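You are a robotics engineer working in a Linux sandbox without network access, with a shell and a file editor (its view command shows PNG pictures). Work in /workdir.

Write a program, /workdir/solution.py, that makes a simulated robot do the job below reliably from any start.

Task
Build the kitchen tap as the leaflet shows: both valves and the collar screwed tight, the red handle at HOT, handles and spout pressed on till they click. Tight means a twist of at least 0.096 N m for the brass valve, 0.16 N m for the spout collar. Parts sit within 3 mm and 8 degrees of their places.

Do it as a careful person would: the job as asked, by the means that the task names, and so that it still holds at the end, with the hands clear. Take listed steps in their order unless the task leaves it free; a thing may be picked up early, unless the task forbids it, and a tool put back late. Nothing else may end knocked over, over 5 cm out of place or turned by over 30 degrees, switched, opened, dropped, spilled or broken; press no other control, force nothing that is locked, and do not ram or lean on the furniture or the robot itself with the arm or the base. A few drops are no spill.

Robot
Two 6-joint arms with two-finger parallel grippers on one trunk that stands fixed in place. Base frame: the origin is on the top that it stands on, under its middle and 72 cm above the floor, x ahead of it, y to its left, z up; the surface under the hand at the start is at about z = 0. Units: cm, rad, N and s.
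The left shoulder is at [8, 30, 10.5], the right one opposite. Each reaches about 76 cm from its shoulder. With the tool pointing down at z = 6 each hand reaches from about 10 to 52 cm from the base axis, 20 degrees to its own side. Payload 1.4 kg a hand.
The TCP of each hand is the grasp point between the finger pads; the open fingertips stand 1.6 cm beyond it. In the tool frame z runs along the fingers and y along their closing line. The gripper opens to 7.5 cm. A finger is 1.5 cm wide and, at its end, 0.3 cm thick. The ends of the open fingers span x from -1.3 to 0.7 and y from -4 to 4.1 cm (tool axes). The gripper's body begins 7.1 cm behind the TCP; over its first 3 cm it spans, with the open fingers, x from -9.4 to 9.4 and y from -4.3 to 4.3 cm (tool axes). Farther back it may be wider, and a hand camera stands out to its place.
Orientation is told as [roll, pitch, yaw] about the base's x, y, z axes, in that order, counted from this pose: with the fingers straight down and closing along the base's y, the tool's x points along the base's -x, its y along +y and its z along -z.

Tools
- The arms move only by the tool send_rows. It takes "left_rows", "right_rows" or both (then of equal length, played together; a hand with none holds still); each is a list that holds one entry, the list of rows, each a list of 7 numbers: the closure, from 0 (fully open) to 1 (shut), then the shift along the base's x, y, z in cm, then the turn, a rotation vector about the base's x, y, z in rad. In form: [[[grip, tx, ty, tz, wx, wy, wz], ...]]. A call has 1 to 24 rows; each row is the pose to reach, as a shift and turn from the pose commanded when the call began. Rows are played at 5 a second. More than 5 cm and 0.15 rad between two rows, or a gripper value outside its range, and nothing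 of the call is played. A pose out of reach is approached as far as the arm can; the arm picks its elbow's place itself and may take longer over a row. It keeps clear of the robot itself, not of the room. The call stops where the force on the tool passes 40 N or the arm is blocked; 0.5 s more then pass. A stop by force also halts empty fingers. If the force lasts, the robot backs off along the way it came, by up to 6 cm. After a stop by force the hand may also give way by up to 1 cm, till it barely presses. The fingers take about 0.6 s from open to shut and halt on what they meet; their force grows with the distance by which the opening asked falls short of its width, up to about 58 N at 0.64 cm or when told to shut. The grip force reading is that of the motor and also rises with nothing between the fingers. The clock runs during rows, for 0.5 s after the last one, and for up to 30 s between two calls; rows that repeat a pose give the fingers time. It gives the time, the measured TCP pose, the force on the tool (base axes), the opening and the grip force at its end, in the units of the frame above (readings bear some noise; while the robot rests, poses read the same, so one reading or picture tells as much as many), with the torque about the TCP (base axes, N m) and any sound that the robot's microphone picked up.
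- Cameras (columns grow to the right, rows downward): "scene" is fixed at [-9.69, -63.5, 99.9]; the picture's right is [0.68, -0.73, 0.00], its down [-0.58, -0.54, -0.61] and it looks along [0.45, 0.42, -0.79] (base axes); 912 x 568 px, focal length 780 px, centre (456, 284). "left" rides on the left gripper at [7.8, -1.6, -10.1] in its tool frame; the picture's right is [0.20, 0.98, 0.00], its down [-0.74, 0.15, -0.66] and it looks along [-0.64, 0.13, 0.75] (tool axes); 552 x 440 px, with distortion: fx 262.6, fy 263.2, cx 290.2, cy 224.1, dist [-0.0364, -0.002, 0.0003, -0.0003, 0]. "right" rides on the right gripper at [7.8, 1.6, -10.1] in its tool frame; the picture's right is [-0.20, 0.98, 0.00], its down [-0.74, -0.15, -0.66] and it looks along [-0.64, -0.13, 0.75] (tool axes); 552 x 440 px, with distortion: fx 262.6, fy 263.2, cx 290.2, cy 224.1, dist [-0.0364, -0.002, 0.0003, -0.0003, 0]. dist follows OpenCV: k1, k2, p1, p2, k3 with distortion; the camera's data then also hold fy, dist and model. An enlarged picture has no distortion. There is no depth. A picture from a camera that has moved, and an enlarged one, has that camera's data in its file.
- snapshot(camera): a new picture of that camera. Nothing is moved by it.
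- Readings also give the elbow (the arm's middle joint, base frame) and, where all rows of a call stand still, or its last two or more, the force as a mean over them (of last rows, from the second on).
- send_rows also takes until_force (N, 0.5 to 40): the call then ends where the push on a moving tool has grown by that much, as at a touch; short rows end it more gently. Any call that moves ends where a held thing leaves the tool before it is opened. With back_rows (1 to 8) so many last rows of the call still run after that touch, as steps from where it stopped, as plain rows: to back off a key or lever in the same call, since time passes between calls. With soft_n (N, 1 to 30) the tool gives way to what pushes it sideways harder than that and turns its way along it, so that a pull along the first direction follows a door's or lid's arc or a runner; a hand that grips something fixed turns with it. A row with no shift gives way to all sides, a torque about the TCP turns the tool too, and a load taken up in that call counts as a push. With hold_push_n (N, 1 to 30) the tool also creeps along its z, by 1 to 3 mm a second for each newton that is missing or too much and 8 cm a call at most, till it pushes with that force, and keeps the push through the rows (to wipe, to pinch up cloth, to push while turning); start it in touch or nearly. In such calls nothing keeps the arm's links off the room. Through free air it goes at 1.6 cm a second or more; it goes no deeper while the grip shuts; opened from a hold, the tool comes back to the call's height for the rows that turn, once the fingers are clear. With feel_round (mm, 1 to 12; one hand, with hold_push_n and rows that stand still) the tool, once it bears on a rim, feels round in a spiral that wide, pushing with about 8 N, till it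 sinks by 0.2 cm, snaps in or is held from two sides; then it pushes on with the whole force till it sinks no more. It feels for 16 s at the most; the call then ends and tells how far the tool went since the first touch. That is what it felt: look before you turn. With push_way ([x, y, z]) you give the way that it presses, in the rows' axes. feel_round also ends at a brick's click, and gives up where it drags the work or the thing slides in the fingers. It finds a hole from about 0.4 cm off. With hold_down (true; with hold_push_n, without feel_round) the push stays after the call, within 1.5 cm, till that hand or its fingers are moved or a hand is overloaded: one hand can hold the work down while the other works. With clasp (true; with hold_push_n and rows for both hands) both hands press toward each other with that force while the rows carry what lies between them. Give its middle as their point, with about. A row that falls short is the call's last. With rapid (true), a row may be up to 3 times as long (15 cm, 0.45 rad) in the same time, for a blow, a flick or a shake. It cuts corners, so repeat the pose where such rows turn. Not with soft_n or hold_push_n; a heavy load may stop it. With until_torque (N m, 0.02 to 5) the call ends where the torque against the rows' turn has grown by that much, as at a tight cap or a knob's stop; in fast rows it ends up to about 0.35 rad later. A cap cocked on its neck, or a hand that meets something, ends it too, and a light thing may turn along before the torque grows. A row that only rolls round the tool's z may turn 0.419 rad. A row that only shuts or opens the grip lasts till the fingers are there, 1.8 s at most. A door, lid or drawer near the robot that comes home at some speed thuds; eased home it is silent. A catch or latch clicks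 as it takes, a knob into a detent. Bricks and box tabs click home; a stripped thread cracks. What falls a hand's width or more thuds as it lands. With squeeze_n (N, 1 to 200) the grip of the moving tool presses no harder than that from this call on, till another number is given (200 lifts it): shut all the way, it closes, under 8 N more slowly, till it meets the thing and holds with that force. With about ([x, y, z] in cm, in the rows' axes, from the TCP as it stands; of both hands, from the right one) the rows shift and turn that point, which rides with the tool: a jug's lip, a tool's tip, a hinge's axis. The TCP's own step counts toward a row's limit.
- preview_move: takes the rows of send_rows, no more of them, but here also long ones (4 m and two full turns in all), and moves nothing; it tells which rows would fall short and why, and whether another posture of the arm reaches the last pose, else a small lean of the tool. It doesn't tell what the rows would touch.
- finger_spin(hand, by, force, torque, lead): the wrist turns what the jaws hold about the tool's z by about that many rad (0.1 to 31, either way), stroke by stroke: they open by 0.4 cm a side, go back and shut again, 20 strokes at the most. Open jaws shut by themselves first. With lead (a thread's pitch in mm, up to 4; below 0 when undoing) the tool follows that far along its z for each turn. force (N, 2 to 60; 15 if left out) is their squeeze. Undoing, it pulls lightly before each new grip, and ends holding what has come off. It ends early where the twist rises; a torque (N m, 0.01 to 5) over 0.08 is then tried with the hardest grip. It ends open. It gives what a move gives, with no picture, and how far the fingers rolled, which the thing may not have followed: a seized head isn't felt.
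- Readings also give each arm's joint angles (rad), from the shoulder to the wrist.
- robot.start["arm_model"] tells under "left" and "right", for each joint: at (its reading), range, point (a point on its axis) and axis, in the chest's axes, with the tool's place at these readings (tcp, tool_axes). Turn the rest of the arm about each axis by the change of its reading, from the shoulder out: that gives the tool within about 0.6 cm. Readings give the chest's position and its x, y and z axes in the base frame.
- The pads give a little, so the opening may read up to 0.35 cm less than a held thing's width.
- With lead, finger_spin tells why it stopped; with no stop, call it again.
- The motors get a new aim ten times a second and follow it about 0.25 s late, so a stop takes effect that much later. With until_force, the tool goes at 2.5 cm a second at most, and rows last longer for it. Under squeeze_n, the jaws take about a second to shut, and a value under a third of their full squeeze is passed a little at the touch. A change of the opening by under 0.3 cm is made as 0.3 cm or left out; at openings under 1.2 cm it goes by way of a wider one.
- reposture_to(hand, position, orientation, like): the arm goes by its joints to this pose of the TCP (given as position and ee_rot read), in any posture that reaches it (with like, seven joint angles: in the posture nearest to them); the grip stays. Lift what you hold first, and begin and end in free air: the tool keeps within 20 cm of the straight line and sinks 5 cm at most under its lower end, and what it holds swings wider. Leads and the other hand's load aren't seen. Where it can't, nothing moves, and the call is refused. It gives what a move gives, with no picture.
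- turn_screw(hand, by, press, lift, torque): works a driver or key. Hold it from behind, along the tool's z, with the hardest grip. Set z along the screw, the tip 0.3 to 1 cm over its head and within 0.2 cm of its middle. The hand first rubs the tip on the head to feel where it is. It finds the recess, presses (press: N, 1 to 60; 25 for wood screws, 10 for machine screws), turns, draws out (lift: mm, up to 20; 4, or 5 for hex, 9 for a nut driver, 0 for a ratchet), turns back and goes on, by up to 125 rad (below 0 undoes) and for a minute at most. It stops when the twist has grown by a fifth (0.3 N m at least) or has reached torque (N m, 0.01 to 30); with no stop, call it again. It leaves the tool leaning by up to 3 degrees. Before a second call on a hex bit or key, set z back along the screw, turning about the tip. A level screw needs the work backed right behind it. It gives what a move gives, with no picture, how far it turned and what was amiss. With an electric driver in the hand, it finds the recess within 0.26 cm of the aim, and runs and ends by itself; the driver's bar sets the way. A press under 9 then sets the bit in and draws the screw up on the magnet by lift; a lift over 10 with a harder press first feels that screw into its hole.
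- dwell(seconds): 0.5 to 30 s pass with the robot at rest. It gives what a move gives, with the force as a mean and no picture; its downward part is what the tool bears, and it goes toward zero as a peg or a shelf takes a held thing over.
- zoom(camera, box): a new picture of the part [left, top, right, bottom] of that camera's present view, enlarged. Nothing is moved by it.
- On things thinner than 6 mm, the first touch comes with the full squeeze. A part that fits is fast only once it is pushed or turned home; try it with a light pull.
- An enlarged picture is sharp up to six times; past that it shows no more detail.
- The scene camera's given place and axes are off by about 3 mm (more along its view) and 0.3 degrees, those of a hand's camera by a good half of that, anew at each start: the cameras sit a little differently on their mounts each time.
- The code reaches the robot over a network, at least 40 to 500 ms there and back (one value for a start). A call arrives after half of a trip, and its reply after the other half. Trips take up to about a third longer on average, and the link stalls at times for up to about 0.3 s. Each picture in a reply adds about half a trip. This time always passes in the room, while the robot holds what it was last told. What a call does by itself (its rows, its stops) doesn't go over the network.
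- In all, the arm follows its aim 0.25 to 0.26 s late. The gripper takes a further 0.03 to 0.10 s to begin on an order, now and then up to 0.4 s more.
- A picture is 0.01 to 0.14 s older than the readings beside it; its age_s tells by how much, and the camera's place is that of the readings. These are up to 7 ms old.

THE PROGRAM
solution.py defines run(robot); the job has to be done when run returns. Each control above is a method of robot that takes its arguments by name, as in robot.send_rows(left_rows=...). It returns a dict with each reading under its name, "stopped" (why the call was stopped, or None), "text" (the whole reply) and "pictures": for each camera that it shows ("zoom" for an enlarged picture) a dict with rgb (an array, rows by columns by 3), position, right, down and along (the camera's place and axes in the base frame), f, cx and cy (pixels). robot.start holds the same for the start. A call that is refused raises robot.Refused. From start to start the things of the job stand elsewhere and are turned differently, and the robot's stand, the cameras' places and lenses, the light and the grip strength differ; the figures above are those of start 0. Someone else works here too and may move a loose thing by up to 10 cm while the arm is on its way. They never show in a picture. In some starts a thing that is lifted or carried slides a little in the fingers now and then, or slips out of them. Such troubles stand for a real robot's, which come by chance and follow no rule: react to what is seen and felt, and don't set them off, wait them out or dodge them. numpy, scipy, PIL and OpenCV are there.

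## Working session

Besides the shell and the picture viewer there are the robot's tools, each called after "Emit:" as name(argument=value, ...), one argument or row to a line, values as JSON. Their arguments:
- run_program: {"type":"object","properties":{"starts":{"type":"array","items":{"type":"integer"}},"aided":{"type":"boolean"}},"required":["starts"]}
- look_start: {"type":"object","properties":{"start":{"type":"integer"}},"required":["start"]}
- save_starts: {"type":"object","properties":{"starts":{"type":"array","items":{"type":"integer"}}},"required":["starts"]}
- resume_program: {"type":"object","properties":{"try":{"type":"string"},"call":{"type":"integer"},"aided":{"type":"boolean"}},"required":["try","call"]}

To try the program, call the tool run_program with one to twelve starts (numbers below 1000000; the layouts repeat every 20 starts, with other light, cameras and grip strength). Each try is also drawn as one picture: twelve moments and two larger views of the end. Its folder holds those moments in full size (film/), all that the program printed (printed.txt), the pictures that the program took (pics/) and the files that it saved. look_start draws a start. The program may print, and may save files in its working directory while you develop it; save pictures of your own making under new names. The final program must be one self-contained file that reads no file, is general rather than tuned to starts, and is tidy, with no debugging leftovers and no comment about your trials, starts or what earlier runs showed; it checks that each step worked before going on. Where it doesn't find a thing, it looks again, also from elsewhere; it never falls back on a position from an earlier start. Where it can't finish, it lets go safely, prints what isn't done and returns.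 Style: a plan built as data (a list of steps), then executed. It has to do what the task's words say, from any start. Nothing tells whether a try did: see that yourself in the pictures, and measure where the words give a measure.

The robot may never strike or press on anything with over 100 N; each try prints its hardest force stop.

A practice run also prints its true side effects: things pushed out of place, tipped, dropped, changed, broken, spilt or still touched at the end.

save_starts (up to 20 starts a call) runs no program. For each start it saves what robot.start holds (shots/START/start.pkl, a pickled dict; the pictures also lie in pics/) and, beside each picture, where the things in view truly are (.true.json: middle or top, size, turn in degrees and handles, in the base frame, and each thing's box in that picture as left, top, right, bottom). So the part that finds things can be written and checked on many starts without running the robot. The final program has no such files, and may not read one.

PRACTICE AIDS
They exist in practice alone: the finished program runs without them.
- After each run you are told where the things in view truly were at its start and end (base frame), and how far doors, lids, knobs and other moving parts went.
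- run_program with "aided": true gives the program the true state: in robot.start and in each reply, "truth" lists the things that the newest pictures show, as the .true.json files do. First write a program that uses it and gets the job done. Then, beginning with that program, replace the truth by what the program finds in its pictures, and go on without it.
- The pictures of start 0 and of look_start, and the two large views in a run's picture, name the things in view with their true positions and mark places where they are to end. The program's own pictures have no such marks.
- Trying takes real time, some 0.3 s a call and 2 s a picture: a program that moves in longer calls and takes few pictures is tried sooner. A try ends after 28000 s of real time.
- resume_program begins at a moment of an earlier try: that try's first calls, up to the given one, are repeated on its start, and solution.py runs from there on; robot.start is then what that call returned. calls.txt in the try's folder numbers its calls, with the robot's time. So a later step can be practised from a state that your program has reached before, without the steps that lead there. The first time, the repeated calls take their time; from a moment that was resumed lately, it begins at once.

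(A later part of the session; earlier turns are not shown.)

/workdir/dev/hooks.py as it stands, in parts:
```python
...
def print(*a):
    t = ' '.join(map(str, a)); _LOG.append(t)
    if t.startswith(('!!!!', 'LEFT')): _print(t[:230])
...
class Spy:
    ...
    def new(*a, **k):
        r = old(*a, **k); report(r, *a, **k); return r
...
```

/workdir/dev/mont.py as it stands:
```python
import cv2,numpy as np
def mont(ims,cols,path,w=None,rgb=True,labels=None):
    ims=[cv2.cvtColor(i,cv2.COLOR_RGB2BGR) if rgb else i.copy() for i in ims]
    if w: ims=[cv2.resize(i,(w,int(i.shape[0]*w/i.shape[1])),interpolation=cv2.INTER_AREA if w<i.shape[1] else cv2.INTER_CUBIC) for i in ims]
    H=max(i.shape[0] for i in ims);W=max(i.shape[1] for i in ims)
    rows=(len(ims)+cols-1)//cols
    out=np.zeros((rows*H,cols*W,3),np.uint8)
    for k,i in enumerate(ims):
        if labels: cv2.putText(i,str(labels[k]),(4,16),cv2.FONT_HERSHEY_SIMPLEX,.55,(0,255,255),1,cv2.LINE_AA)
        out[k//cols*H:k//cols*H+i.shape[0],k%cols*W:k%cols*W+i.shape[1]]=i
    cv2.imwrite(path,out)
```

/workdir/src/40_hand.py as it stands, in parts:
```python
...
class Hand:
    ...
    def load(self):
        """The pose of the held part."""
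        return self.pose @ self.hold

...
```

```bash
cd /workdir && cat src/20_shapes.py src/30_vision.py src/35_search.py
```

```text
# ---------------------------------------------------------------- shapes of the kit
# Every shape stands on its origin with its axis along z. The tap body's origin lies on the bench
# under its middle socket, with y towards HOT and the labels on the -x side.

BOARD = 1.2  # top of the kit board
SLAB, DECK, SHOULDER, BOSS, NIPPLE = 5.06, 7.2, 9.4, 9.6, 10.8  # heights on the tap body
SOCKETS = {"HOT": 8.5, "COLD": -8.5, "middle": 0.0}  # along the body's y
HEX_FLATS = 1.7
OPEN = 7.5  # widest opening of the fingers
TIP = 1.6  # the fingertips stand this far beyond the TCP


@dataclass
class Shape:
    """Edges to fit to pictures, and upright tubes (x, y, r in, r out, z0, z1) that block sight."""
    edges: list
    solids: list
    middle: tuple
    size: float = 5.0  # a picture of it should show this much to either side

    def joined(self, other, pose):
        """This shape with another one standing on it."""
        def moved(edge):
            def points(eye, step):
                at, ways = edge(carry(inv(pose), eye), step)
                return carry(pose, at), ways @ pose[:3, :3].T
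            return points
        x0, y0, z = pose[:3, 3]
        solids = [(x + x0, y + y0, inner, outer, z0 + z, z1 + z) for x, y, inner, outer, z0, z1 in other.solids]
        return Shape(self.edges + [moved(edge) for edge in other.edges], self.solids + solids, self.middle)

    def rims(self):
        """Points round both ends of all tubes."""
        return np.array([(x + outer * np.cos(a), y + outer * np.sin(a), z) for x, y, _, outer, *ends in self.solids
                         for z in ends for a in np.arange(8) * np.pi / 4])

    def gap(self, points):
        """The least distance of the points (own frame) from the shape."""
        x, y, _, outer, z0, z1 = np.array(self.solids, float).T[:, :, None]
        aside = np.hypot(points[:, 0] - x, points[:, 1] - y) - outer
        beyond = np.maximum(z0 - points[:, 2], points[:, 2] - z1)
        return (np.hypot(aside.clip(0), beyond.clip(0)) + np.maximum(aside, beyond).clip(max=0)).min()


def circle(z, r, side="all", x=0.0, y=0.0):
    def points(eye, step):
        angles = np.arange(0, 2 * np.pi, min(step / r, 0.3))
        out = np.c_[np.cos(angles), np.sin(angles), 0 * angles]
        at = np.array([x, y, z]) + r * out
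        near = ((eye - at) * out).sum(1) > 0
        keep = {"all": near | True, "near": near, "far": ~near}[side]
        return at[keep], np.cross(UP, out)[keep]
    return points


def line(a, b, hidden_from=None):
    a, b = np.array(a, float), np.array(b, float)

    def points(eye, step):
        n = max(2, int(norm(b - a) / step))
        if hidden_from is not None and (eye - a) @ hidden_from > 0:
            n = 0
        shares = (np.arange(n) + 0.5) / max(n, 1)
        return a + shares[:, None] * (b - a), np.tile(unit(b - a), (n, 1))
    return points


def tube(path, r):
    """The two outlines of a round tube along a path."""
    path = np.array(path, float)
    run = np.r_[0, np.cumsum(norm(np.diff(path, axis=0), axis=1))]

    def along(s):
        return np.stack([np.interp(s, run, path[:, k]) for k in range(3)], 1)

    def points(eye, step):
        n = max(2, int(run[-1] / step))
        s = (np.arange(n) + 0.5) / n * run[-1]
        at, way = along(s), unit(along(s + 0.3) - along(s - 0.3))
        sight = eye - at
        sight -= way * (sight * way).sum(1, keepdims=True)
        keep = norm(sight, axis=1) > 1.5 * r
        at, way, sight = at[keep], way[keep], sight[keep]
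        front = (r / norm(sight, axis=1))[:, None]
        side = np.sqrt(1 - front ** 2) * np.cross(way, unit(sight))
        at = at + r * front * unit(sight)
        return np.vstack([at + r * side, at - r * side]), np.vstack([way, way])
    return points


def wall(r, z0, z1, y=0.0):
    return tube([(0, y, z0), (0, y, z1)], r)


def tap_shape():
    edges = [line((5.07, -12.5, 5.12), (5.07, 12.5, 5.12), hidden_from=(1, 0, 0)),
             circle(NIPPLE + 0.02, 1.255, "near"), circle(NIPPLE - 0.075, 1.16, "far"), circle(NIPPLE - 0.065, 1.485, "far"),
             circle(SHOULDER + 0.015, 1.2, "far"), wall(1.495, SHOULDER + 0.2, NIPPLE - 0.1),
             circle(SHOULDER + 0.02, 1.845, "near"), circle(SHOULDER - 0.02, 1.905, "far"), wall(1.895, DECK + 0.1, SHOULDER - 0.1)]
    solids = [(0, 0, 1.25, 1.85, DECK, SHOULDER), (0, 0, 1.33, 1.42, SHOULDER, NIPPLE)]
    solids += [(0, y, 0, 2.7, SLAB, DECK - 0.05) for y in np.linspace(-8.5, 8.5, 13)]
    solids += [(x, y, 0, 2.0, BOARD, SLAB - 0.1) for x in (-4, -0.5, 3) for y in np.linspace(-10.5, 10.5, 9)]
    for s in (1, -1):
        y = s * SOCKETS["HOT"]
        label = [(x, s * along, SLAB) for x, along in ((-4.95, 6.525), (-3.455, 6.525), (-3.455, 10.52), (-4.95, 10.52))]
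        edges += [line(a, b) for a, b in zip(label, label[1:] + label[:1])]
        edges += [circle(BOSS, 1.975, y=y), circle(BOSS, 1.105, y=y), circle(BOSS - 0.135, 1.0, y=y),
                  wall(1.995, DECK + 0.1, BOSS - 0.3, y=y), circle(DECK + 0.03, 0.74, y=s * 4.71),
                  line((-5.5, s * 12.475, SLAB - 0.02), (5, s * 12.475, SLAB - 0.02), hidden_from=(0, s, 0))]
        solids.append((0, y, 1.12, 1.96, DECK, BOSS))
    return Shape(edges, solids, (0, 0, 8))


def valve_shape():
    edges = [circle(2.4, 1.2), circle(2.2, 1.2, "near"), wall(0.395, 3.7, 5.4),
             circle(5.4, 0.395), circle(3.6, 0.395, "near")]
    corners = [(0.98 * np.cos(a), 0.98 * np.sin(a)) for a in np.arange(7) * np.pi / 3]
    for a, b in zip(corners, corners[1:]):
        edges += [line((*a, 3.6), (*b, 3.6)), line((*a, 2.4), (*b, 2.4)), line((*a, 2.4), (*a, 3.6))]
    solids = [(0, 0, 0, 0.9, 0, 2.2), (0, 0, 0, 1.2, 2.2, 2.4), (0, 0, 0, HEX_FLATS / 2, 2.4, 3.6),
              (0, 0, 0, 0.395, 3.6, 5.4)]
    return Shape(edges, solids, (0, 0, 3.2))


def ring_shape(r, height, face_out, face_in, bore):
    edges = [circle(height, face_out), circle(0.02, r, "near"), wall(r, 0.1, height - 0.1),
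             circle(height, face_in), circle(height - face_in + bore, bore)]
    return Shape(edges, [(0, 0, face_in, face_out - 0.02, 0, height)], (0, 0, height * 0.7))


def limiter_shape():
    edges = [circle(1.2, 1.005), circle(1.1, 1.1, "near"), circle(0.1, 1.1, "near"), wall(1.1, 0.1, 1.1)]
    return Shape(edges, [(0, 0, 0, 0.97, 0, 1.2)], (0, 0, 0.8))


def bush_shape():
    edges = [circle(2.8, 1.13), circle(2.8, 0.943, "near"), circle(2.77, 0.915, "far"),
             circle(0.07, 1.143, "near"), wall(1.143, 0.1, 2.7)]
    return Shape(edges, [(0, 0, 0.95, 1.09, 0, 2.8)], (0, 0, 2.0))


def handle_shape():
    edges = [circle(3.0, 1.8), circle(3.05, 1.09, "far"), circle(3.0, 1.1, "near"),
             circle(2.7, 1.95, "near"), wall(2.03, 0.5, 2.4)]
    return Shape(edges, [(0, 0, 0, 1.75, 0, 3.0), (0, 0, 0, 1.92, 0, 2.65)], (0, 0, 2.2))


SPOUT_BEND = [(6.5 * np.cos(a) - 6.5, 0, 14.0 + 6.5 * np.sin(a)) for a in np.linspace(0, np.pi, 37)]


def spout_foot_shape():
    edges = [wall(0.89, 0.2, 2.9), circle(0, 0.77), circle(3.0, 1.2, "near"), circle(3.4, 1.2, "near"), wall(1.0, 3.5, 5.5)]
    edges += [circle(z, 0.9, "near") for z in (0.75, 0.95, 1.55, 1.75)]
    solids = [(0, 0, 0, 0.77, 0, 0.15), (0, 0, 0, 0.89, 0.15, 3.0), (0, 0, 0, 1.2, 3.0, 3.4), (0, 0, 0, 0.98, 3.4, 5.5)]
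    return Shape(edges, solids, (0, 0, 1.5))


def spout_shape():
    foot = spout_foot_shape()
    edges = [tube([(0, 0, 5.5)] + SPOUT_BEND + [(-13, 0, 13.0)], 1.0), tube([(-13, 0, 12.9), (-13, 0, 11.8)], 1.1)]
    solids = [(0, 0, 0, 0.98, z, z + 2.9) for z in (5.4, 8.3, 11.2)]
    solids += [(x, 0, 0, 0.75, z - 0.6, z + 0.6) for x, _, z in SPOUT_BEND[2::2] + [(-13, 0, 12.6)]]
    return Shape(foot.edges + edges, foot.solids + solids, (0, 0, 5), 17.5)


def finger_shape(width):
    """The outline of the open fingers in the tool's frame, as the hand camera sees it."""
    edges = []
    for s in (1, -1):
        y = s * width / 2
        edges += [line((0.7, y + s * 0.26, 1.5), (0.7, y + s * 0.62, -0.9)),
                  line((0.7, y + s * 0.68, -1.3), (0.7, y + s * 1.51, -3.5)),
                  line((0.5, y, 1.6), (-0.4, y, 1.6)), line((-0.66, y, 1.4), (-2.34, y, -0.5))]
    return Shape(edges, [], (0, 0, 0))


def gripper_points(width):
    """Points on the outside of the fingers, the gripper's body and its camera, in the tool's frame."""
    points = []
    for z in np.linspace(TIP, -5.3, 10):
        thickness = np.interp(z, (-5.3, -3.5, -1, TIP), (2.5, 1.5, 0.65, 0.3))
        back = np.interp(z, (-5.3, -3.3, -0.5, TIP), (-9.2, -5.0, -2.4, -0.6))
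        points += [(x, s * (width / 2 + y), z) for x in np.linspace(back, 0.7, 6) for y in (0, thickness) for s in (1, -1)]
    points += product(np.linspace(-9.4, 2.4, 9), np.linspace(-4.3, 4.3, 5), (-7.1, -9.5))
    points += product((-7.4, -4, -0.6), (-3, 0, 3), (-12, -15, -18))
    points += product((3.5, 6.5, 9.9), (-3.3, 0, 3.3), (-9.3, -12.7))
    return np.array(points)


TAP = tap_shape()
SPOUT_FOOT = spout_foot_shape()
SPOUT_GLINTS = Shape([tube(SPOUT_BEND[6:], r) for r in (0.15, 0.45, 0.75)], [], (-6.5, 0, 18))
ARM_FOOT = Shape([], [(0, 0, 0, 6.2, 0, 14)], (0, 0, 7))
SHAPES = {"valve": valve_shape(), "shroud": ring_shape(2.0, 1.8, 1.955, 1.41, 1.26),
          "red handle": handle_shape(), "blue handle": handle_shape(), "limiter": limiter_shape(),
          "bush": bush_shape(),
          "collar": ring_shape(1.9, 2.2, 1.867, 1.105, 0.955), "spout": spout_shape()}


# ---------------------------------------------------------------- fitting shapes to pictures

def behind_solids(points, eye, solids, slack=0.02):
    """Which points a shape's tubes hide from the eye (all in the shape's frame)."""
    hidden = np.zeros(len(points), bool)
    ray = eye - points
    rise = np.where(np.abs(ray[:, 2]) < 1e-6, 1e-6, ray[:, 2])
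    flat = ray[:, :2]
    for x, y, inner, outer, z0, z1 in solids:
        a, b = (z0 + slack - points[:, 2]) / rise, (z1 - slack - points[:, 2]) / rise
        first, last = np.clip(np.minimum(a, b), 0, 1), np.clip(np.maximum(a, b), 0, 1)
        start = points[:, :2] - (x, y)
        nearest = np.clip(-(start * flat).sum(1) / ((flat * flat).sum(1) + 1e-9), first, last)
        far0, far1, near = (norm(start + t[:, None] * flat, axis=1) for t in (first, last, nearest))
        hidden |= (last > first) & (near < outer - slack) & (np.maximum(far0, far1) > inner + slack)
    return hidden


def behind_gripper(points, eye, width):
    """Which points the gripper hides from the eye (all in the tool's frame)."""
    blocks = [[(0, 0, 1, -6.3), (1, 0, 0, 1.4), (0, 1, 0, 4.5), (0, -1, 0, 4.5)]]  # a x + b y + c z <= d
    for s in (1, -1):
        inner = (0, -s, 0, 0.06 - width / 2)
        blocks += [[inner, (1, 0, 0, 0.8), (0, 0, 1, 1.72), (-1, 0, 1.0, 2.35), (0, s, 0.3, width / 2 + 0.9)],
                   [inner, (1, 0, 0, 1.0), (0, 0, 1, -4.8), (0, s, 0, width / 2 + 2.4)]]
    hidden = np.zeros(len(points), bool)
    for block in blocks:
        block = np.array(block + [(-1, 0, 0, 9.5), (0, 0, -1, 20)], float)
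        room = block[:, 3] - points @ block[:, :3].T
        rate = (eye - points) @ block[:, :3].T
        rate[np.abs(rate) < 1e-9] = 1e-9
        first = np.where(rate < 0, room / rate, 0).max(1).clip(0)
        last = np.where(rate > 0, room / rate, 1).min(1).clip(max=1)
        hidden |= last > first
    return hidden


class View:
    """A picture without distortion, with the poses of its camera and of the hand that bore it."""

    RIM = 120  # empty pixels round the edge maps

    def __init__(self, picture, camera, tool=None, width=None):
        self.rgb = picture["rgb"]
        self.image = cv2.GaussianBlur(self.rgb.astype(np.float32), (0, 0), 0.8)
        self.focal = picture["f"]
        self.centre = np.array([picture["cx"], picture["cy"]]) - 0.5
        self.camera, self.tool, self.width = camera, tool, width
        self.strangers = []  # pose and opening of other grippers in sight
        self.maps = None

    @property
    def eye(self):
        return self.camera[:3, 3]

    def correct(self, change):
        self.camera, self.tool = change @ self.camera, change @ self.tool

    def pixels(self, points):
        seen = (points - self.eye) @ self.camera[:3, :3]
        return self.centre + self.focal * seen[..., :2] / np.maximum(seen[..., 2:], 0.01)

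    def on_level(self, pixels, height):
        """Where the lines of sight through these pixels meet a level (far away if they never do)."""
        rays = np.c_[(pixels - self.centre) / self.focal, np.ones(len(pixels))] @ self.camera[:3, :3].T
        return self.eye + rays * (height - self.eye[2]) / np.minimum(rays[:, 2:], -1e-3)

    def inside(self, pixels):
        return ((pixels > 3) & (pixels < np.array(self.rgb.shape[1::-1]) - 4)).all(-1)

    def shows(self, points, others=()):
        """Which points lie in the picture and are hidden neither by the gripper nor by other things."""
        free = self.inside(self.pixels(points))
        for tool, width in self.strangers + [(self.tool, self.width)] * (self.width is not None):
            back = inv(tool)
            free &= ~behind_gripper(carry(back, points), carry(back, self.eye), width)
        for shape, pose in others:
            back = inv(pose)
            free &= ~behind_solids(carry(back, points), carry(back, self.eye), shape.solids, -0.03)
        return free

    def outline(self, shape, pose, others=(), spacing=5):
        """The shape's visible edge points (its own frame), their pixels and the normals there."""
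        eye = carry(inv(pose), self.eye)
        step = spacing * norm(eye - shape.middle) / self.focal
        points, ways = (np.vstack(part) for part in zip(*(edge(eye, step) for edge in shape.edges)))
        keep = ~behind_solids(points, eye, shape.solids) & self.shows(carry(pose, points), others)
        points, ways = points[keep], ways[keep]
        pixels = self.pixels(carry(pose, points))
        along = unit(self.pixels(carry(pose, points + 0.01 * ways)) - pixels)
        return points, pixels, along[:, ::-1] * (-1, 1)

    def edges_across(self, pixels, normals, reach):
        """Offsets and strengths of the picture's edges on short lines across the outline."""
        offsets = np.arange(-reach - 2, reach + 3.0)
        lines = pixels[:, None] + offsets[None, :, None] * normals[:, None]
        profile = 0
        for aside in (-2, 0, 2):
            grid = (lines + aside * (normals[:, ::-1] * (1, -1))[:, None]).astype(np.float32)
            profile = profile + cv2.remap(self.image, grid, None, cv2.INTER_LINEAR,
                                          borderMode=cv2.BORDER_REPLICATE) / 3
        slope = norm(profile[:, 2:] - profile[:, :-2], axis=2) / 2
        before, here, after = slope[:, :-2], slope[:, 1:-1], slope[:, 2:]
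        peak = (here > before) & (here >= after)
        nudge = 0.5 * (before - after) / np.minimum(before - 2 * here + after, -1e-6)
        return offsets[2:-2] + np.where(peak, nudge, 0), np.where(peak, here ** 2 / (here ** 2 + 25), 0)

    def edge_maps(self):
        """Eight maps that tell where the picture has an edge with a given normal."""
        if self.maps is None:
            gx, gy = cv2.Sobel(self.image, -1, 1, 0) / 8, cv2.Sobel(self.image, -1, 0, 1) / 8
            xx, xy, yy = (gx * gx).sum(2), (gx * gy).sum(2), (gy * gy).sum(2)
            self.maps = []
            for angle in np.arange(8) * np.pi / 8:
                c, s = np.cos(angle), np.sin(angle)
                across = c * c * xx + 2 * c * s * xy + s * s * yy
                strength = np.maximum(across - 3 * (xx + yy - across), 0).astype(np.float32)
                self.maps.append(cv2.GaussianBlur(strength / (strength + 25), (0, 0), self.focal / 330 + 0.3))
            self.maps = np.pad(self.maps, ((0, 0), (self.RIM,) * 2, (self.RIM,) * 2))
        return self.maps


def direction_bins(normals):
    return np.round(np.arctan2(normals[:, 1], normals[:, 0]) / (np.pi / 8)).astype(int) % 8


def slide(view, shape, pose, others, reach, count):
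    """The likeliest poses, with their votes, that sliding the outline over the picture by up to reach gives."""
    points, pixels, normals = view.outline(shape, pose, others)
    if len(points) < 12:
        return []
    depth = (carry(pose, points.mean(0)) - view.eye) @ view.camera[:3, 2]
    span = int(min(reach * view.focal / depth, View.RIM - 1)) + 1
    maps = view.edge_maps()
    votes = np.zeros((2 * span + 1, 2 * span + 1), np.float32)
    for (x, y), k in zip(np.round(pixels).astype(int) + View.RIM - span, direction_bins(normals)):
        votes += maps[k, y:y + 2 * span + 1, x:x + 2 * span + 1]
    peaks = np.argwhere(votes == cv2.dilate(votes, np.ones((7, 7))))
    peaks = peaks[np.argsort(-votes[tuple(peaks.T)])][:count]
    return [(shifted(pose, view.camera[:3, :2] @ (peak[::-1] - span) * depth / view.focal),
             votes[tuple(peak)] / (len(points) + 10)) for peak in peaks]


def refine(views, shape, pose, prior, others=(), widths=(5, 3.5, 2.5, 1.8, 1.3, 1.0, 0.8)):
    """Draws the outline onto the pictures' edges. Gives the pose and the share of it that has an edge."""
    guess, pivot, turn_spread, shift_spread = prior
    stiffness = np.diag(np.r_[np.ones(3) * turn_spread, np.ones(3) * shift_spread] ** -2.0)
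    support = np.zeros(1)
    for width in widths:
        lines = []
        for view in views:
            points, pixels, normals = view.outline(shape, pose, others)
            if len(points):
                lines.append((view, points, pixels, normals, *view.edges_across(pixels, normals, int(3 * width) + 3)))
        if sum(len(item[1]) for item in lines) < 12:
            return pose, 0.0
        for _ in range(5):
            change = pose @ inv(guess)
            centre = carry(change, pivot)
            matrix = stiffness.copy()
            pull = -stiffness @ np.r_[rotvec(change), centre - pivot]
            support = []
            for view, points, pixels, normals, offsets, strengths in lines:
                world = carry(pose, points)
                seen = (world - view.eye) @ view.camera[:3, :3]
                miss = offsets - ((view.pixels(world) - pixels) * normals).sum(1, keepdims=True)
                weights = strengths * np.exp(-0.5 * (miss / width) ** 2)
                total = weights.sum(1)
                miss = (weights * miss).sum(1) / (total + 1e-9)
                trust = total / (total + 0.15) / (2 * width) ** 2
                slope = np.c_[normals, -(normals * seen[:, :2]).sum(1) / seen[:, 2]] * view.focal / seen[:, 2:]
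                slope = slope @ view.camera[:3, :3].T
                rows = np.c_[np.cross(world - centre, slope), slope]
                matrix += rows.T @ (rows * trust[:, None])
                pull += rows.T @ (trust * miss)
                support.append(np.minimum(total, 1))
            step = np.linalg.solve(matrix, pull)
            pose = shifted(turned(pose, step[:3], centre), step[3:])
    return pose, float(np.concatenate(support).mean())


def fit(views, shape, guess, turn_spread, shift_spread, pivot=None, others=(), starts=None):
    """The pose near a guess at which a shape best fits the pictures, and its score (0 to 1)."""
    pivot = carry(guess, shape.middle) if pivot is None else pivot
    prior = guess, pivot, turn_spread, shift_spread
    reach = 2.5 * np.hypot(np.max(shift_spread), np.min(turn_spread) * norm(carry(guess, shape.middle) - pivot))
    tries = []
    for start in starts or [guess]:
        tries += [start] + [pose for pose, _ in slide(views[0], shape, start, others, reach, 2)]
    return max((refine(views, shape, start, prior, others) for start in tries), key=lambda found: found[1])


# ---------------------------------------------------------------- finding things in a picture

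# hue from and to (degrees), least saturation
COLOURS = {"red": (-20, 14, 0.42), "blue": (195, 260, 0.17), "orange": (15, 36, 0.62), "brass": (30, 52, 0.62)}


def painted(view, colour):
    """Which pixels have this colour."""
    hue, saturation, value = cv2.split(cv2.cvtColor(view.image / 255, cv2.COLOR_RGB2HSV))
    first, last, least = COLOURS[colour]
    return ((hue - first) % 360 <= last - first) & (saturation >= least) & (value > 0.12)


def patches(view, colour, height):
    """The middles of the patches of a colour, taken to lie at this height."""
    mask = cv2.morphologyEx(painted(view, colour).astype(np.uint8), cv2.MORPH_CLOSE, np.ones((5, 5)))
    _, _, stats, middles = cv2.connectedComponentsWithStats(mask)
    points = view.on_level(middles[1:][stats[1:, cv2.CC_STAT_AREA] >= 12], height)
    return points[norm(points - view.eye, axis=1) < 70]


def has_colour(view, shape, pose, colour):
    """Whether the shape's area in the picture has this colour; with None, whether it is plain grey."""
    area = np.zeros(view.rgb.shape[:2], np.uint8)
    cv2.fillConvexPoly(area, cv2.convexHull(np.round(view.pixels(carry(pose, shape.rims()))).astype(np.int32)), 1)
    shares = {name: painted(view, name)[area > 0].sum() / (area.sum() + 1) for name in COLOURS}
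    if colour:
        return shares[colour] > max(0.05, shares[{"red": "blue"}.get(colour, "red")])
    return max(shares["red"], shares["orange"], shares["brass"], shares["blue"] / 2) < 0.06


def contrast(view, shape, pose, others):
    """By how much the picture's edges on the outline run along it rather than across it. Clutter has none."""
    _, pixels, normals = view.outline(shape, pose, others)
    (x, y), bins = np.round(pixels).astype(int).T + View.RIM, direction_bins(normals)
    maps = view.edge_maps()
    return float((maps[bins, y, x] - maps[(bins + 4) % 8, y, x]).sum() / (len(pixels) + 5))


def put_on_level(view, shape, pose, height):
    """Moves a pose along the line of sight till the shape's middle is at this height."""
    middle = carry(pose, shape.middle)
    return shifted(pose, view.on_level(view.pixels(middle[None]), height)[0] - middle)


def spot_tap(view, shape):
    """The tap body's pose and score, found by its red and blue labels and then by its outline."""
    labels = np.array([(-4.2, SOCKETS[socket], SLAB) for socket in ("HOT", "COLD")])
    found = [(None, 0.0)]
    for red, blue in product(patches(view, "red", SLAB), patches(view, "blue", SLAB)):
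        scale = norm(labels[0] - labels[1]) / (norm(red - blue) + 1e-6)
        if 0.75 < scale < 1.3:
            middle = view.eye + scale * ((red + blue) / 2 - view.eye)
            turn = rot(np.arctan2((blue - red)[0], (red - blue)[1]) * UP)
            guess = frame(turn, middle - turn @ labels.mean(0))
            if len(view.outline(shape, guess)[0]) > 100:
                starts = [turned(guess, angle * DEG * turn[:, 1], middle) for angle in (0, -5, 5)]
                found.append(fit([view], shape, guess, 4 * DEG, 0.8, middle, starts=starts))
    return max(found, key=lambda option: option[1])


def spot(view, shape, rests, colour, others):
    """Likely poses of a shape that rests anywhere on the level in one of these ways."""
    height = carry(rests[0], shape.middle)[2]
    if colour:
        places, reach = patches(view, colour, height), 1.8
    else:
        places, reach = view.on_level(np.array(list(product(range(25, 552, 45), range(25, 440, 45)))), height), 3.0
    places = places[(norm(places - view.eye, axis=1) < 52) & view.shows(places, others)]
    votes = []
    for place, rest in product(places, rests):
        votes += slide(view, shape, shifted(rest, place - carry(rest, shape.middle)), others, reach, 1)
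    tried, found = [], []
    for guess, _ in sorted(votes, key=lambda option: -option[1]):
        guess = put_on_level(view, shape, guess, height)
        middle = carry(guess, shape.middle)
        in_sight = view.shows(carry(guess, shape.rims()), others).mean() > 0.8
        if in_sight and len(tried) < 7 and all(norm(middle - other) > 1.5 for other in tried):
            tried.append(middle)
            prior = guess, middle, np.array([2, 2, 10]) * DEG, 0.5
            pose, score = refine([view], shape, guess, prior, others, (2.5, 1.8, 1.3, 1.0, 0.8))
            if score > 0.38 and contrast(view, shape, pose, others) > 0.1 and has_colour(view, shape, pose, colour):
                found.append(pose)
    return found
```

```bash
cd /workdir && cat dev/hooks.py body.py mk.sh tmp/resume.py dev/pr.sh dev/show.py; ls runs | tail -12
```

```text
# ================= development hooks (not part of the final program)
import pickle, time, traceback
np.set_printoptions(precision=2, suppress=True, linewidth=200)
DBG = dict(fits=[], calls=0, log=[], last=None, verbose=False, truth={}, depth=0, marks={})
_LOG = []
_print = print
def print(*a):
    t = ' '.join(map(str, a)); _LOG.append(t)
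    if t.startswith(('!!!!', 'LEFT')): _print(t[:230])
def shape_name(s):
    if s.middle == TAP.middle: return 'tap'
    return 'foot' if s is SPOUT_FOOT else next((k for k, v in SHAPES.items() if v is s), 'other')
class Spy:
    def __init__(s, robot): s._r = robot; s.start = robot.start; s.Refused = robot.Refused
    def __getattr__(s, name):
        f = getattr(s._r, name)
        def call(**kw):
            r = f(**kw); DBG['calls'] += 1; DBG['last'] = r
            for p in r.get('pictures', {}).values(): p['call'] = DBG['calls']
            DBG['log'].append((DBG['calls'], name, kw, {k: v for k, v in r.items() if k not in ('pictures',)}))
            extra = [l for l in r['text'].split('\n') if not l.startswith(('time_s', 'left_', 'right_', 'chest', 'left joints', 'right joints'))] if name != 'zoom' else [l for l in r['text'].split('\n') if 'heard' in l]
            if extra or r.get('stopped'): print(f"   [{DBG['calls']}] {name}:", r.get('stopped'), extra)
            return r
        return call
_vinit = View.__init__
def _vi(self, picture, *a, **k):
    _vinit(self, picture, *a, **k); self.call = picture.get('call')
View.__init__ = _vi
_fit = fit
def fit(views, shape, guess, turn_spread, shift_spread, pivot=None, others=(), starts=None):
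    pose, score = _fit(views, shape, guess, turn_spread, shift_spread, pivot, others, starts)
    c = contrast(views[0], shape, pose, others)
    DBG['fits'].append(dict(views=[dict(call=v.call, f=v.focal, c=v.centre, camera=v.camera, tool=v.tool, width=v.width, strangers=v.strangers) for v in views],
        shape=shape_name(shape), guess=guess, turn=turn_spread, shift=shift_spread, pivot=pivot, others=[(shape_name(s), p) for s, p in others], starts=starts, pose=pose, score=score, contrast=c))
    m = shape.middle if pivot is None else carry(inv(guess), pivot)
    print(f"   fit#{len(DBG['fits'])-1} {[v.call for v in views]} {shape_name(shape)} {score:.2f} c{c:.2f} n{len(views[0].outline(shape, pose, others)[0])} d={carry(pose,m)-carry(guess,m)} rot={rotvec(pose@inv(guess))/DEG}")
    return pose, score
def plain(o, memo):
    if isinstance(o, Spy): return ('#robot',)
    if isinstance(o, Shape): return ('#shape', shape_name(o))
    if isinstance(o, View): return None
    if isinstance(o, dict): return {k: plain(v, memo) for k, v in o.items() if k not in ('pictures', 'truth')}
    if isinstance(o, (list, tuple)): return type(o)(plain(v, memo) for v in o)
    if type(o).__name__ in globals() and hasattr(o, '__dict__') and not callable(o):
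        if id(o) in memo: return ('#ref', id(o))
        memo[id(o)] = 1
        return ('#obj', type(o).__name__, id(o), plain(o.__dict__, memo))
    return o
def unplain(o, robot, memo):
    if isinstance(o, tuple) and o and isinstance(o[0], str) and o[0].startswith('#'):
        if o[0] == '#robot': return robot
        if o[0] == '#shape': return TAP if o[1] == 'tap' else SHAPES[o[1]]
        if o[0] == '#ref': return memo[o[1]]
        x = object.__new__(globals()[o[1]]); memo[o[2]] = x; x.__dict__.update(unplain(o[3], robot, memo)); return x
    if isinstance(o, dict): return {k: unplain(v, robot, memo) for k, v in o.items()}
    if isinstance(o, (list, tuple)): return type(o)(unplain(v, robot, memo) for v in o)
    return o
def checkpoint(name, state):
    while name in DBG['marks']: name += '+'
    DBG['marks'][name] = (DBG['calls'], pickle.dumps(plain(state, {}))); print(f"== mark {name} at call {DBG['calls']}")
def restored(robot):
    import base64
    if not RESUME: return None
    DBG['calls'] = RESUME[1]; DBG['last'] = robot.start
    return unplain(pickle.loads(base64.b64decode(RESUME[2])), robot, {})
def st(h, tag=''):
    print(f"[{DBG['calls']}] {tag} | {h.side[0]} tcp {h.pose[:3,3]} yaw {yaw_of(h.pose)/DEG:.1f} lag {h.aim[:3,3]-h.read[:3,3]} {rotvec(h.aim[:3,:3]@h.read[:3,:3].T)/DEG} F {h.force} w {h.width}")
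def dump():
    open('log.txt', 'w').write('\n'.join(_LOG) + '\n')
    pickle.dump(dict(fits=DBG['fits'], log=DBG['log'], marks=DBG['marks']), open('dbg.pkl', 'wb'))
def truth(name):
    for _, _, _, r in DBG['log'][:-6:-1]:
        t = r.get('truth', [])
        t = [(x['centre'], x.get('yaw'), x.get('tilt')) for x in (t.get('things', []) if isinstance(t, dict) else t) if name in x['name']]
        if t: return t
    return []
def near(pose, kind):
    c = carry(pose, [0, 0, HANDLING[kind].height / 2]) if kind != 'spout' else carry(pose, [-6.45, 0, 10.75])
    ts = truth({'valve': 'brass', 'red handle': 'red tap', 'blue handle': 'blue tap', 'spout': 'swan'}.get(kind, kind))
    tap = truth('tap body')
    if tap and DBG.get('job') and DBG['job'].tap is not None and abs(tap[0][1] + 90) < .6:
        DBG['world'] = upright(*tap[0][0][:2], 0) @ inv(DBG['job'].tap)
    W = DBG.get('world', np.eye(4)); c = carry(W, c)
    s = f"{kind} est {c} lean {lean_of(pose)/DEG:.1f}" + (f" yaw {yaw_of(W @ pose)/DEG:.1f}" if kind == 'spout' else '')
    return s + (f" true {min(ts, key=lambda t: norm(t[0] - c))}" if ts else '')
def after(cls, name, report):
    old = getattr(cls, name); static = isinstance(cls.__dict__.get(name), staticmethod)
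    def new(*a, **k):
        r = old(*a, **k); report(r, *a, **k); return r
    setattr(cls, name, staticmethod(new) if static else new)
def _parts(job):
    for p in job.parts:
        if not p.done: print('   known', near(p.pose, p.kind))
after(Bench, 'find_tap', lambda r, j: print('tap', j.tap[:3, 3], yaw_of(j.tap) / DEG, [(h.shift, rotvec(h.twist) / DEG, h.mount_error) for h in j.hands]))
after(Bench, 'search', lambda r, j, k: _parts(j))
after(Bench, 'identify', lambda r, j, v, w, place, g, o: print('  identify', place, [k for k, _ in g], '->', r and r.kind))
after(Bench, 'spout_from_foot', lambda r, v, f, o: print('  glints', [round(max(contrast(v, SPOUT_GLINTS, turned(f @ upright(0, 0, 0, flip), yaw * DEG * UP, f[:3, 3]), o) for yaw in range(-8, 9, 2)), 2) for flip in (0, np.pi)]))
after(Bench, 'locate', lambda r, j, h, p, *a: st(h, ' locate ' + near(p.pose, p.kind)))
after(Bench, 'follow', lambda r, j, h, p: st(h, f' follow {r:.2f} ' + near(p.pose, p.kind)))
after(Bench, 'fit_hold', lambda r, j, h, v: st(h, f' hold{len(v)} foot {h.load[:3,3]} ' + near(h.load, h.part.kind)))
after(Job, 'plan_carry', lambda r, j, p, s: print('plan', p.kind, s, r[0].side, 'tilt', round(180 - lean_of(p.pose @ r[1]) / DEG), 'pick', round(yaw_of(p.pose @ r[1]) / DEG), 'place', round(yaw_of(j.seat(s, 0, r[2]) @ r[1]) / DEG)))
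after(Job, 'lower', lambda r, j, h, g: st(h, f'lowered short {r:.2f} {h.load[:2,3]-g[:2,3]}'))
after(Job, 'tighten', lambda r, h, a, t: st(h, f'tighten {r} T {DBG["last"][h.side + "_torque"]}'))
after(Job, 'peek', lambda r, j, p: print('peek', r, near(p.pose, p.kind)))
after(Hand, 'push', lambda r, h, p, f: st(h, f' push {f}'))
after(Job, 'put', lambda r, j, p, s: checkpoint(f'{sum(q.done for q in j.parts)}p', j))
_perform = Job.perform
def _perf(job, step, kinds):
    DBG['job'] = job; n = sum(q.done for q in job.parts); checkpoint(str(n), job); print('#### step', n, step)
    try: _perform(job, step, kinds)
    except Exception as e:
        checkpoint(f'{n}x', job); print('!!!! trouble', repr(e), [f'{f.name}:{f.lineno}' for f in traceback.extract_tb(e.__traceback__) if f.name != 'new'][1:]); raise
Job.perform = _perf
def dev_run(robot, last=10, attempts=5):
    global ATTEMPTS
    ATTEMPTS = attempts; robot = Spy(robot); troubles = (Trouble, robot.Refused)
    try:
        job = restored(robot)
        if not job: job = Job(robot); job.prepare()
        DBG['job'] = job; first = sum(p.done for p in job.parts)
        kinds = [s.kind for s in PLAN]
        perform = job.perform
        class Plan(list): pass
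        Job.perform = lambda j, step, k: _perf(j, step, kinds)
        if RESUME and 'x' in RESUME[0]: job.free_hands(); job.review(PLAN[first])
        left = execute(job, PLAN[first:last], troubles)
        checkpoint('end', job)
        if last == 10: job.free_hands()
        print('LEFT', [str(s) for s in left])
    finally: dump()
def run(robot):
    dev_run(robot, 10, 2)
#!/bin/bash
# mk.sh [run mark]
cd /workdir
python3 - "$@" <<'P' > tmp/resume.py
import sys,glob,pickle,base64
if len(sys.argv)>1:
    d=sorted(glob.glob(f'runs/{sys.argv[1]}*'))[-1]; c,b=pickle.load(open(d+'/dbg.pkl','rb'))['marks'][sys.argv[2]]
    print('RESUME =',(sys.argv[2],c,base64.b64encode(b).decode())); print('resume',d,'call',c,file=sys.stderr)
else: print('RESUME = None')
P
cat src/*.py tmp/resume.py dev/hooks.py body.py > solution.py; python3 -m py_compile solution.py && date
RESUME = None
#!/bin/bash
# pr.sh run [grep -v pattern] [width]
cat /workdir/runs/$1*/log.txt | grep -v "${2:-zzzz}" | sed 's/ lag \(\[[^]]*\]\) \[[^]]*\]/ lag \1/; s/  */ /g; s/\[ /[/g; s/ \]/]/g' | cut -c1-${3:-200}
import sys,glob,pickle,json,os
sys.path.insert(0,'/workdir/dev')
from mont import mont
for f in sorted(glob.glob('/workdir/src/*.py')): exec(open(f).read())
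np.set_printoptions(precision=2,suppress=True,linewidth=200)
def rundir(k): return sorted(glob.glob(f'/workdir/runs/{k}*'))[-1] if k!='last' else sorted(glob.glob('/workdir/runs/*/dbg.pkl'))[-1][:-8]
def shp(n): return TAP if n=='tap' else SHAPES.get(n)
def loadrun(k):
    d=rundir(k);return d,pickle.load(open(d+'/dbg.pkl','rb'))
def offset(d,D):
    if 'off' not in D:
        z=[c for c,n,_,_ in D['log'] if n=='zoom'];fs=sorted(glob.glob(d+'/pics/*_zoom.png'),key=lambda s:int(os.path.basename(s).split('_')[0]))
        D['off']=dict(zip(z,fs[-len(z):]))
    return D['off']
def rgbof(d,D,c): return cv2.cvtColor(cv2.imread(offset(d,D)[c]),cv2.COLOR_BGR2RGB)
def viewof(d,D,v):
    w=View(dict(rgb=rgbof(d,D,v['call']),f=v['f'],cx=v['c'][0]+.5,cy=v['c'][1]+.5),v['camera'],v['tool'],v['width']);w.call=v['call'];return w
def overlay(v,items,k=1.0,im=None):
    im=cv2.resize(v.rgb,None,fx=k,fy=k,interpolation=cv2.INTER_CUBIC) if im is None else im
    for (s,p,o),col in zip(items,[(0,255,0),(255,0,255),(0,255,255),(255,255,0)]*9):
        for u in v.outline(s,p,o)[1]: cv2.circle(im,tuple(np.round(((u+.5)*k-.5)*16).astype(int)),9,col,-1,cv2.LINE_AA,4)
    return im
def pic(d,D,c,k=1.0,ov=True):
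    im=cv2.resize(rgbof(d,D,c),None,fx=k,fy=k,interpolation=cv2.INTER_CUBIC);n=0
    for f in D['fits']:
        for v in f['views']:
            if v['call']==c and shp(f['shape']) and ov:
                w=viewof(d,D,v)
                for u in w.outline(shp(f['shape']),f['pose'],[(shp(a),b) for a,b in f['others']])[1]: cv2.circle(im,tuple(np.round(((u+.5)*k-.5)*16).astype(int)),9,(0,255,0) if f['shape']=='tap' else (255,0,255),-1,cv2.LINE_AA,4)
    return im
if __name__=='__main__':
    d,D=loadrun(sys.argv[1]);a=[x for x in sys.argv[2:] if x[0].isdigit()];o=dict(x.split('=') for x in sys.argv[2:] if '=' in x)
    cs=[int(x) for x in a] or sorted(offset(d,D))
    mont([pic(d,D,c,float(o.get('k',1)),o.get('ov','1')=='1') for c in cs],int(o.get('cols',3)),'/workdir/tmp/a.png',labels=cs)
021_start14
021_start17
021_start3
021_start8
022_start1
022_start10
022_start12
022_start4
022_start6
022_start9
023_start1
023_start4
```

```bash
cd /workdir && dev/pr.sh 023_start1 "fit#" 170 | tail -32; python3 - <<'P'
import pickle
for r in ('023_start1','023_start4'):
    D=pickle.load(open(f'/workdir/runs/{r}/dbg.pkl','rb'))
    print([c for c,n,_,_ in D['log'] if n=='zoom' and (900<c<1020)])
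P
grep -n peek runs/023_start*/log.txt
```

```text
[919] locate limiter est [24.95 -12.86 1.8] lean 0.0 true ([25.0, -13.0, 1.8], -90.0, 0) | r tcp [25.69 -13.97 4.69] yaw 22.9 lag [-0.18 -0.14 -0.24] F [0. 0.3 1.5] w 4.4
[922] locate limiter est [24.94 -12.87 1.8] lean 0.0 true ([25.0, -13.0, 1.8], -90.0, 0) | r tcp [25.74 -14.17 3.67] yaw 22.7 lag [-0.11 -0.27 -0.17] F [-0.7 0. 0.8] w 4.
[925] hold1 foot [25.89 -14.08 1.2] limiter est [24.93 -12.82 1.8] lean 0.2 true ([25.0, -13.0, 1.8], -90.0, 0) | r tcp [25.63 -14.23 3.37] yaw 22.7 lag [-0.06 -0.28 0.05
[927] hold1 foot [25.63 -14.32 3.64] limiter est [24.67 -13.05 4.24] lean 0.4 true ([24.7, -13.2, 4.3], -90.0, 1) | r tcp [25.35 -14.46 5.84] yaw 22.8 lag [0.22 -0.05 0.5
[934] hold2 foot [36.75 -4.53 13.51] limiter est [36.12 -3.69 14.11] lean 2.5 true ([36.1, -3.7, 14.2], -73.0, 2) | r tcp [36.33 -4.85 15.8] yaw 39.6 lag [-0.1 0.04 -0.14
[940] hold2 foot [37.16 -4.84 11.23] limiter est [36.55 -4.01 11.83] lean 0.6 true ([36.6, -4.0, 11.9], -74.0, 1) | r tcp [36.85 -5.11 13.53] yaw 38.9 lag [0.04 -0.13 0.0
[942] lowered short 0.01 [-0.02 -0.12] | r tcp [36.8 -5.21 12.61] yaw 38.8 lag [0.04 -0.08 0.15] F [1.2 1. 1.1] w 2.15
== mark 6p at call 945
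peek 0.056451612903225805 limiter est [36.5 -4. 10.91] lean 0.0 true ([36.6, -4.0, 7.8], -74.0, 0)
== mark 6x at call 951
!!!! trouble Trouble('the limiter is not seen in its socket') ['perform:1464', 'check_sunk:1440']
limiter at middle: the limiter is not seen in its socket
tap [37.03 -4.67 0.] 1.7984461812493362 [(array([0. , 0.29, -0.9]), array([2.4 , 3.75, 0.98]), array([-0.09, 0.1 , 0.14])), (array([-0. , -0.29, 0.36]), array([3.89, -1.3
peek 0.05309734513274336 limiter est [36.5 -4. 7.8] lean 0.0 true ([36.6, -4.0, 7.8], -74.0, 0)
== mark 6+ at call 974
#### step 6 limiter at middle
 identify [25.37 0.83 2.69] ['collar', 'collar', 'bush', 'collar'] -> collar
 identify [35.88 12.07 1.9] ['limiter', 'limiter'] -> None
 identify [43.3 12.36 1.9] ['limiter', 'limiter'] -> limiter
 identify [25.49 -6.5 3.09] ['bush', 'collar', 'bush', 'bush', 'collar'] -> bush
 glints [0.6, 0.06]
 identify [24.6 -21.66 3.47] ['spout', 'spout'] -> spout
 known collar est [24.99 1.9 2.3] lean 0.0 true ([25.0, 2.0, 2.3], -90.0, 0)
 known limiter est [43.17 12.87 1.8] lean 0.0 true ([36.6, -4.0, 7.8], -74.0, 0)
 known bush est [24.82 -5.54 2.6] lean 0.0 true ([25.0, -5.5, 2.6], -90.0, 0)
 known spout est [32.9 -26.9 3.4] lean 90.0 yaw 144.6 true ([33.3, -26.9, 3.4], -126.0, 90)
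plan limiter middle left tilt 16 pick -25 place -48
== mark 6x+ at call 1008
!!!! trouble Trouble('the limiter is not where it was') ['perform:1463', 'put:1268', 'take:1221', 'locate:1121']
limiter at middle: the limiter is not where it was
== mark end at call 1008
LEFT ['limiter at middle', 'bush at middle', 'collar at middle', 'spout at middle']
[910, 911, 914, 917, 919, 922, 925, 927, 932, 933, 934, 939, 940, 950, 951, 961, 962, 963, 966, 967, 968, 973, 974, 977, 978, 979, 980, 981, 982, 983, 986, 987, 988, 989, 990, 993, 994, 995, 996, 999, 1000, 1001, 1002, 1003, 1008]
[902, 903, 905, 906, 912, 913, 924, 925, 928, 931, 933, 936, 938, 940, 945, 946, 947, 949, 950, 958, 959, 967, 968, 973, 974, 978, 979, 990, 996, 997, 999, 1010, 1011, 1016, 1019]
runs/023_start1/log.txt:757:peek 0.056451612903225805 limiter est [36.5  -4.   10.91] lean 0.0 true ([36.6, -4.0, 7.8], -74.0, 0)
runs/023_start1/log.txt:789:peek 0.05309734513274336 limiter est [36.5 -4.   7.8] lean 0.0 true ([36.6, -4.0, 7.8], -74.0, 0)
runs/023_start4/log.txt:599:peek 0.2159090909090909 limiter est [36.6  -4.1  10.88] lean 0.0 true ([36.5, -4.1, 7.8], -107.0, 0)
```

```bash
cd /workdir && python3 dev/show.py 023_start1 950 951 974 k=0.7 cols=3 ov=0 && cp tmp/a.png tmp/b.png && python3 dev/show.py 023_start4 924 925 k=0.7 cols=3 ov=0 && python3 -c "
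from PIL import Image
a=Image.open('tmp/b.png');b=Image.open('tmp/a.png')
c=Image.new('RGB',(max(a.width,b.width),a.height+b.height));c.paste(a,(0,0));c.paste(b,(0,a.height));c.save('tmp/a.png');print(c.size)"
```

```text
(1158, 620)
```

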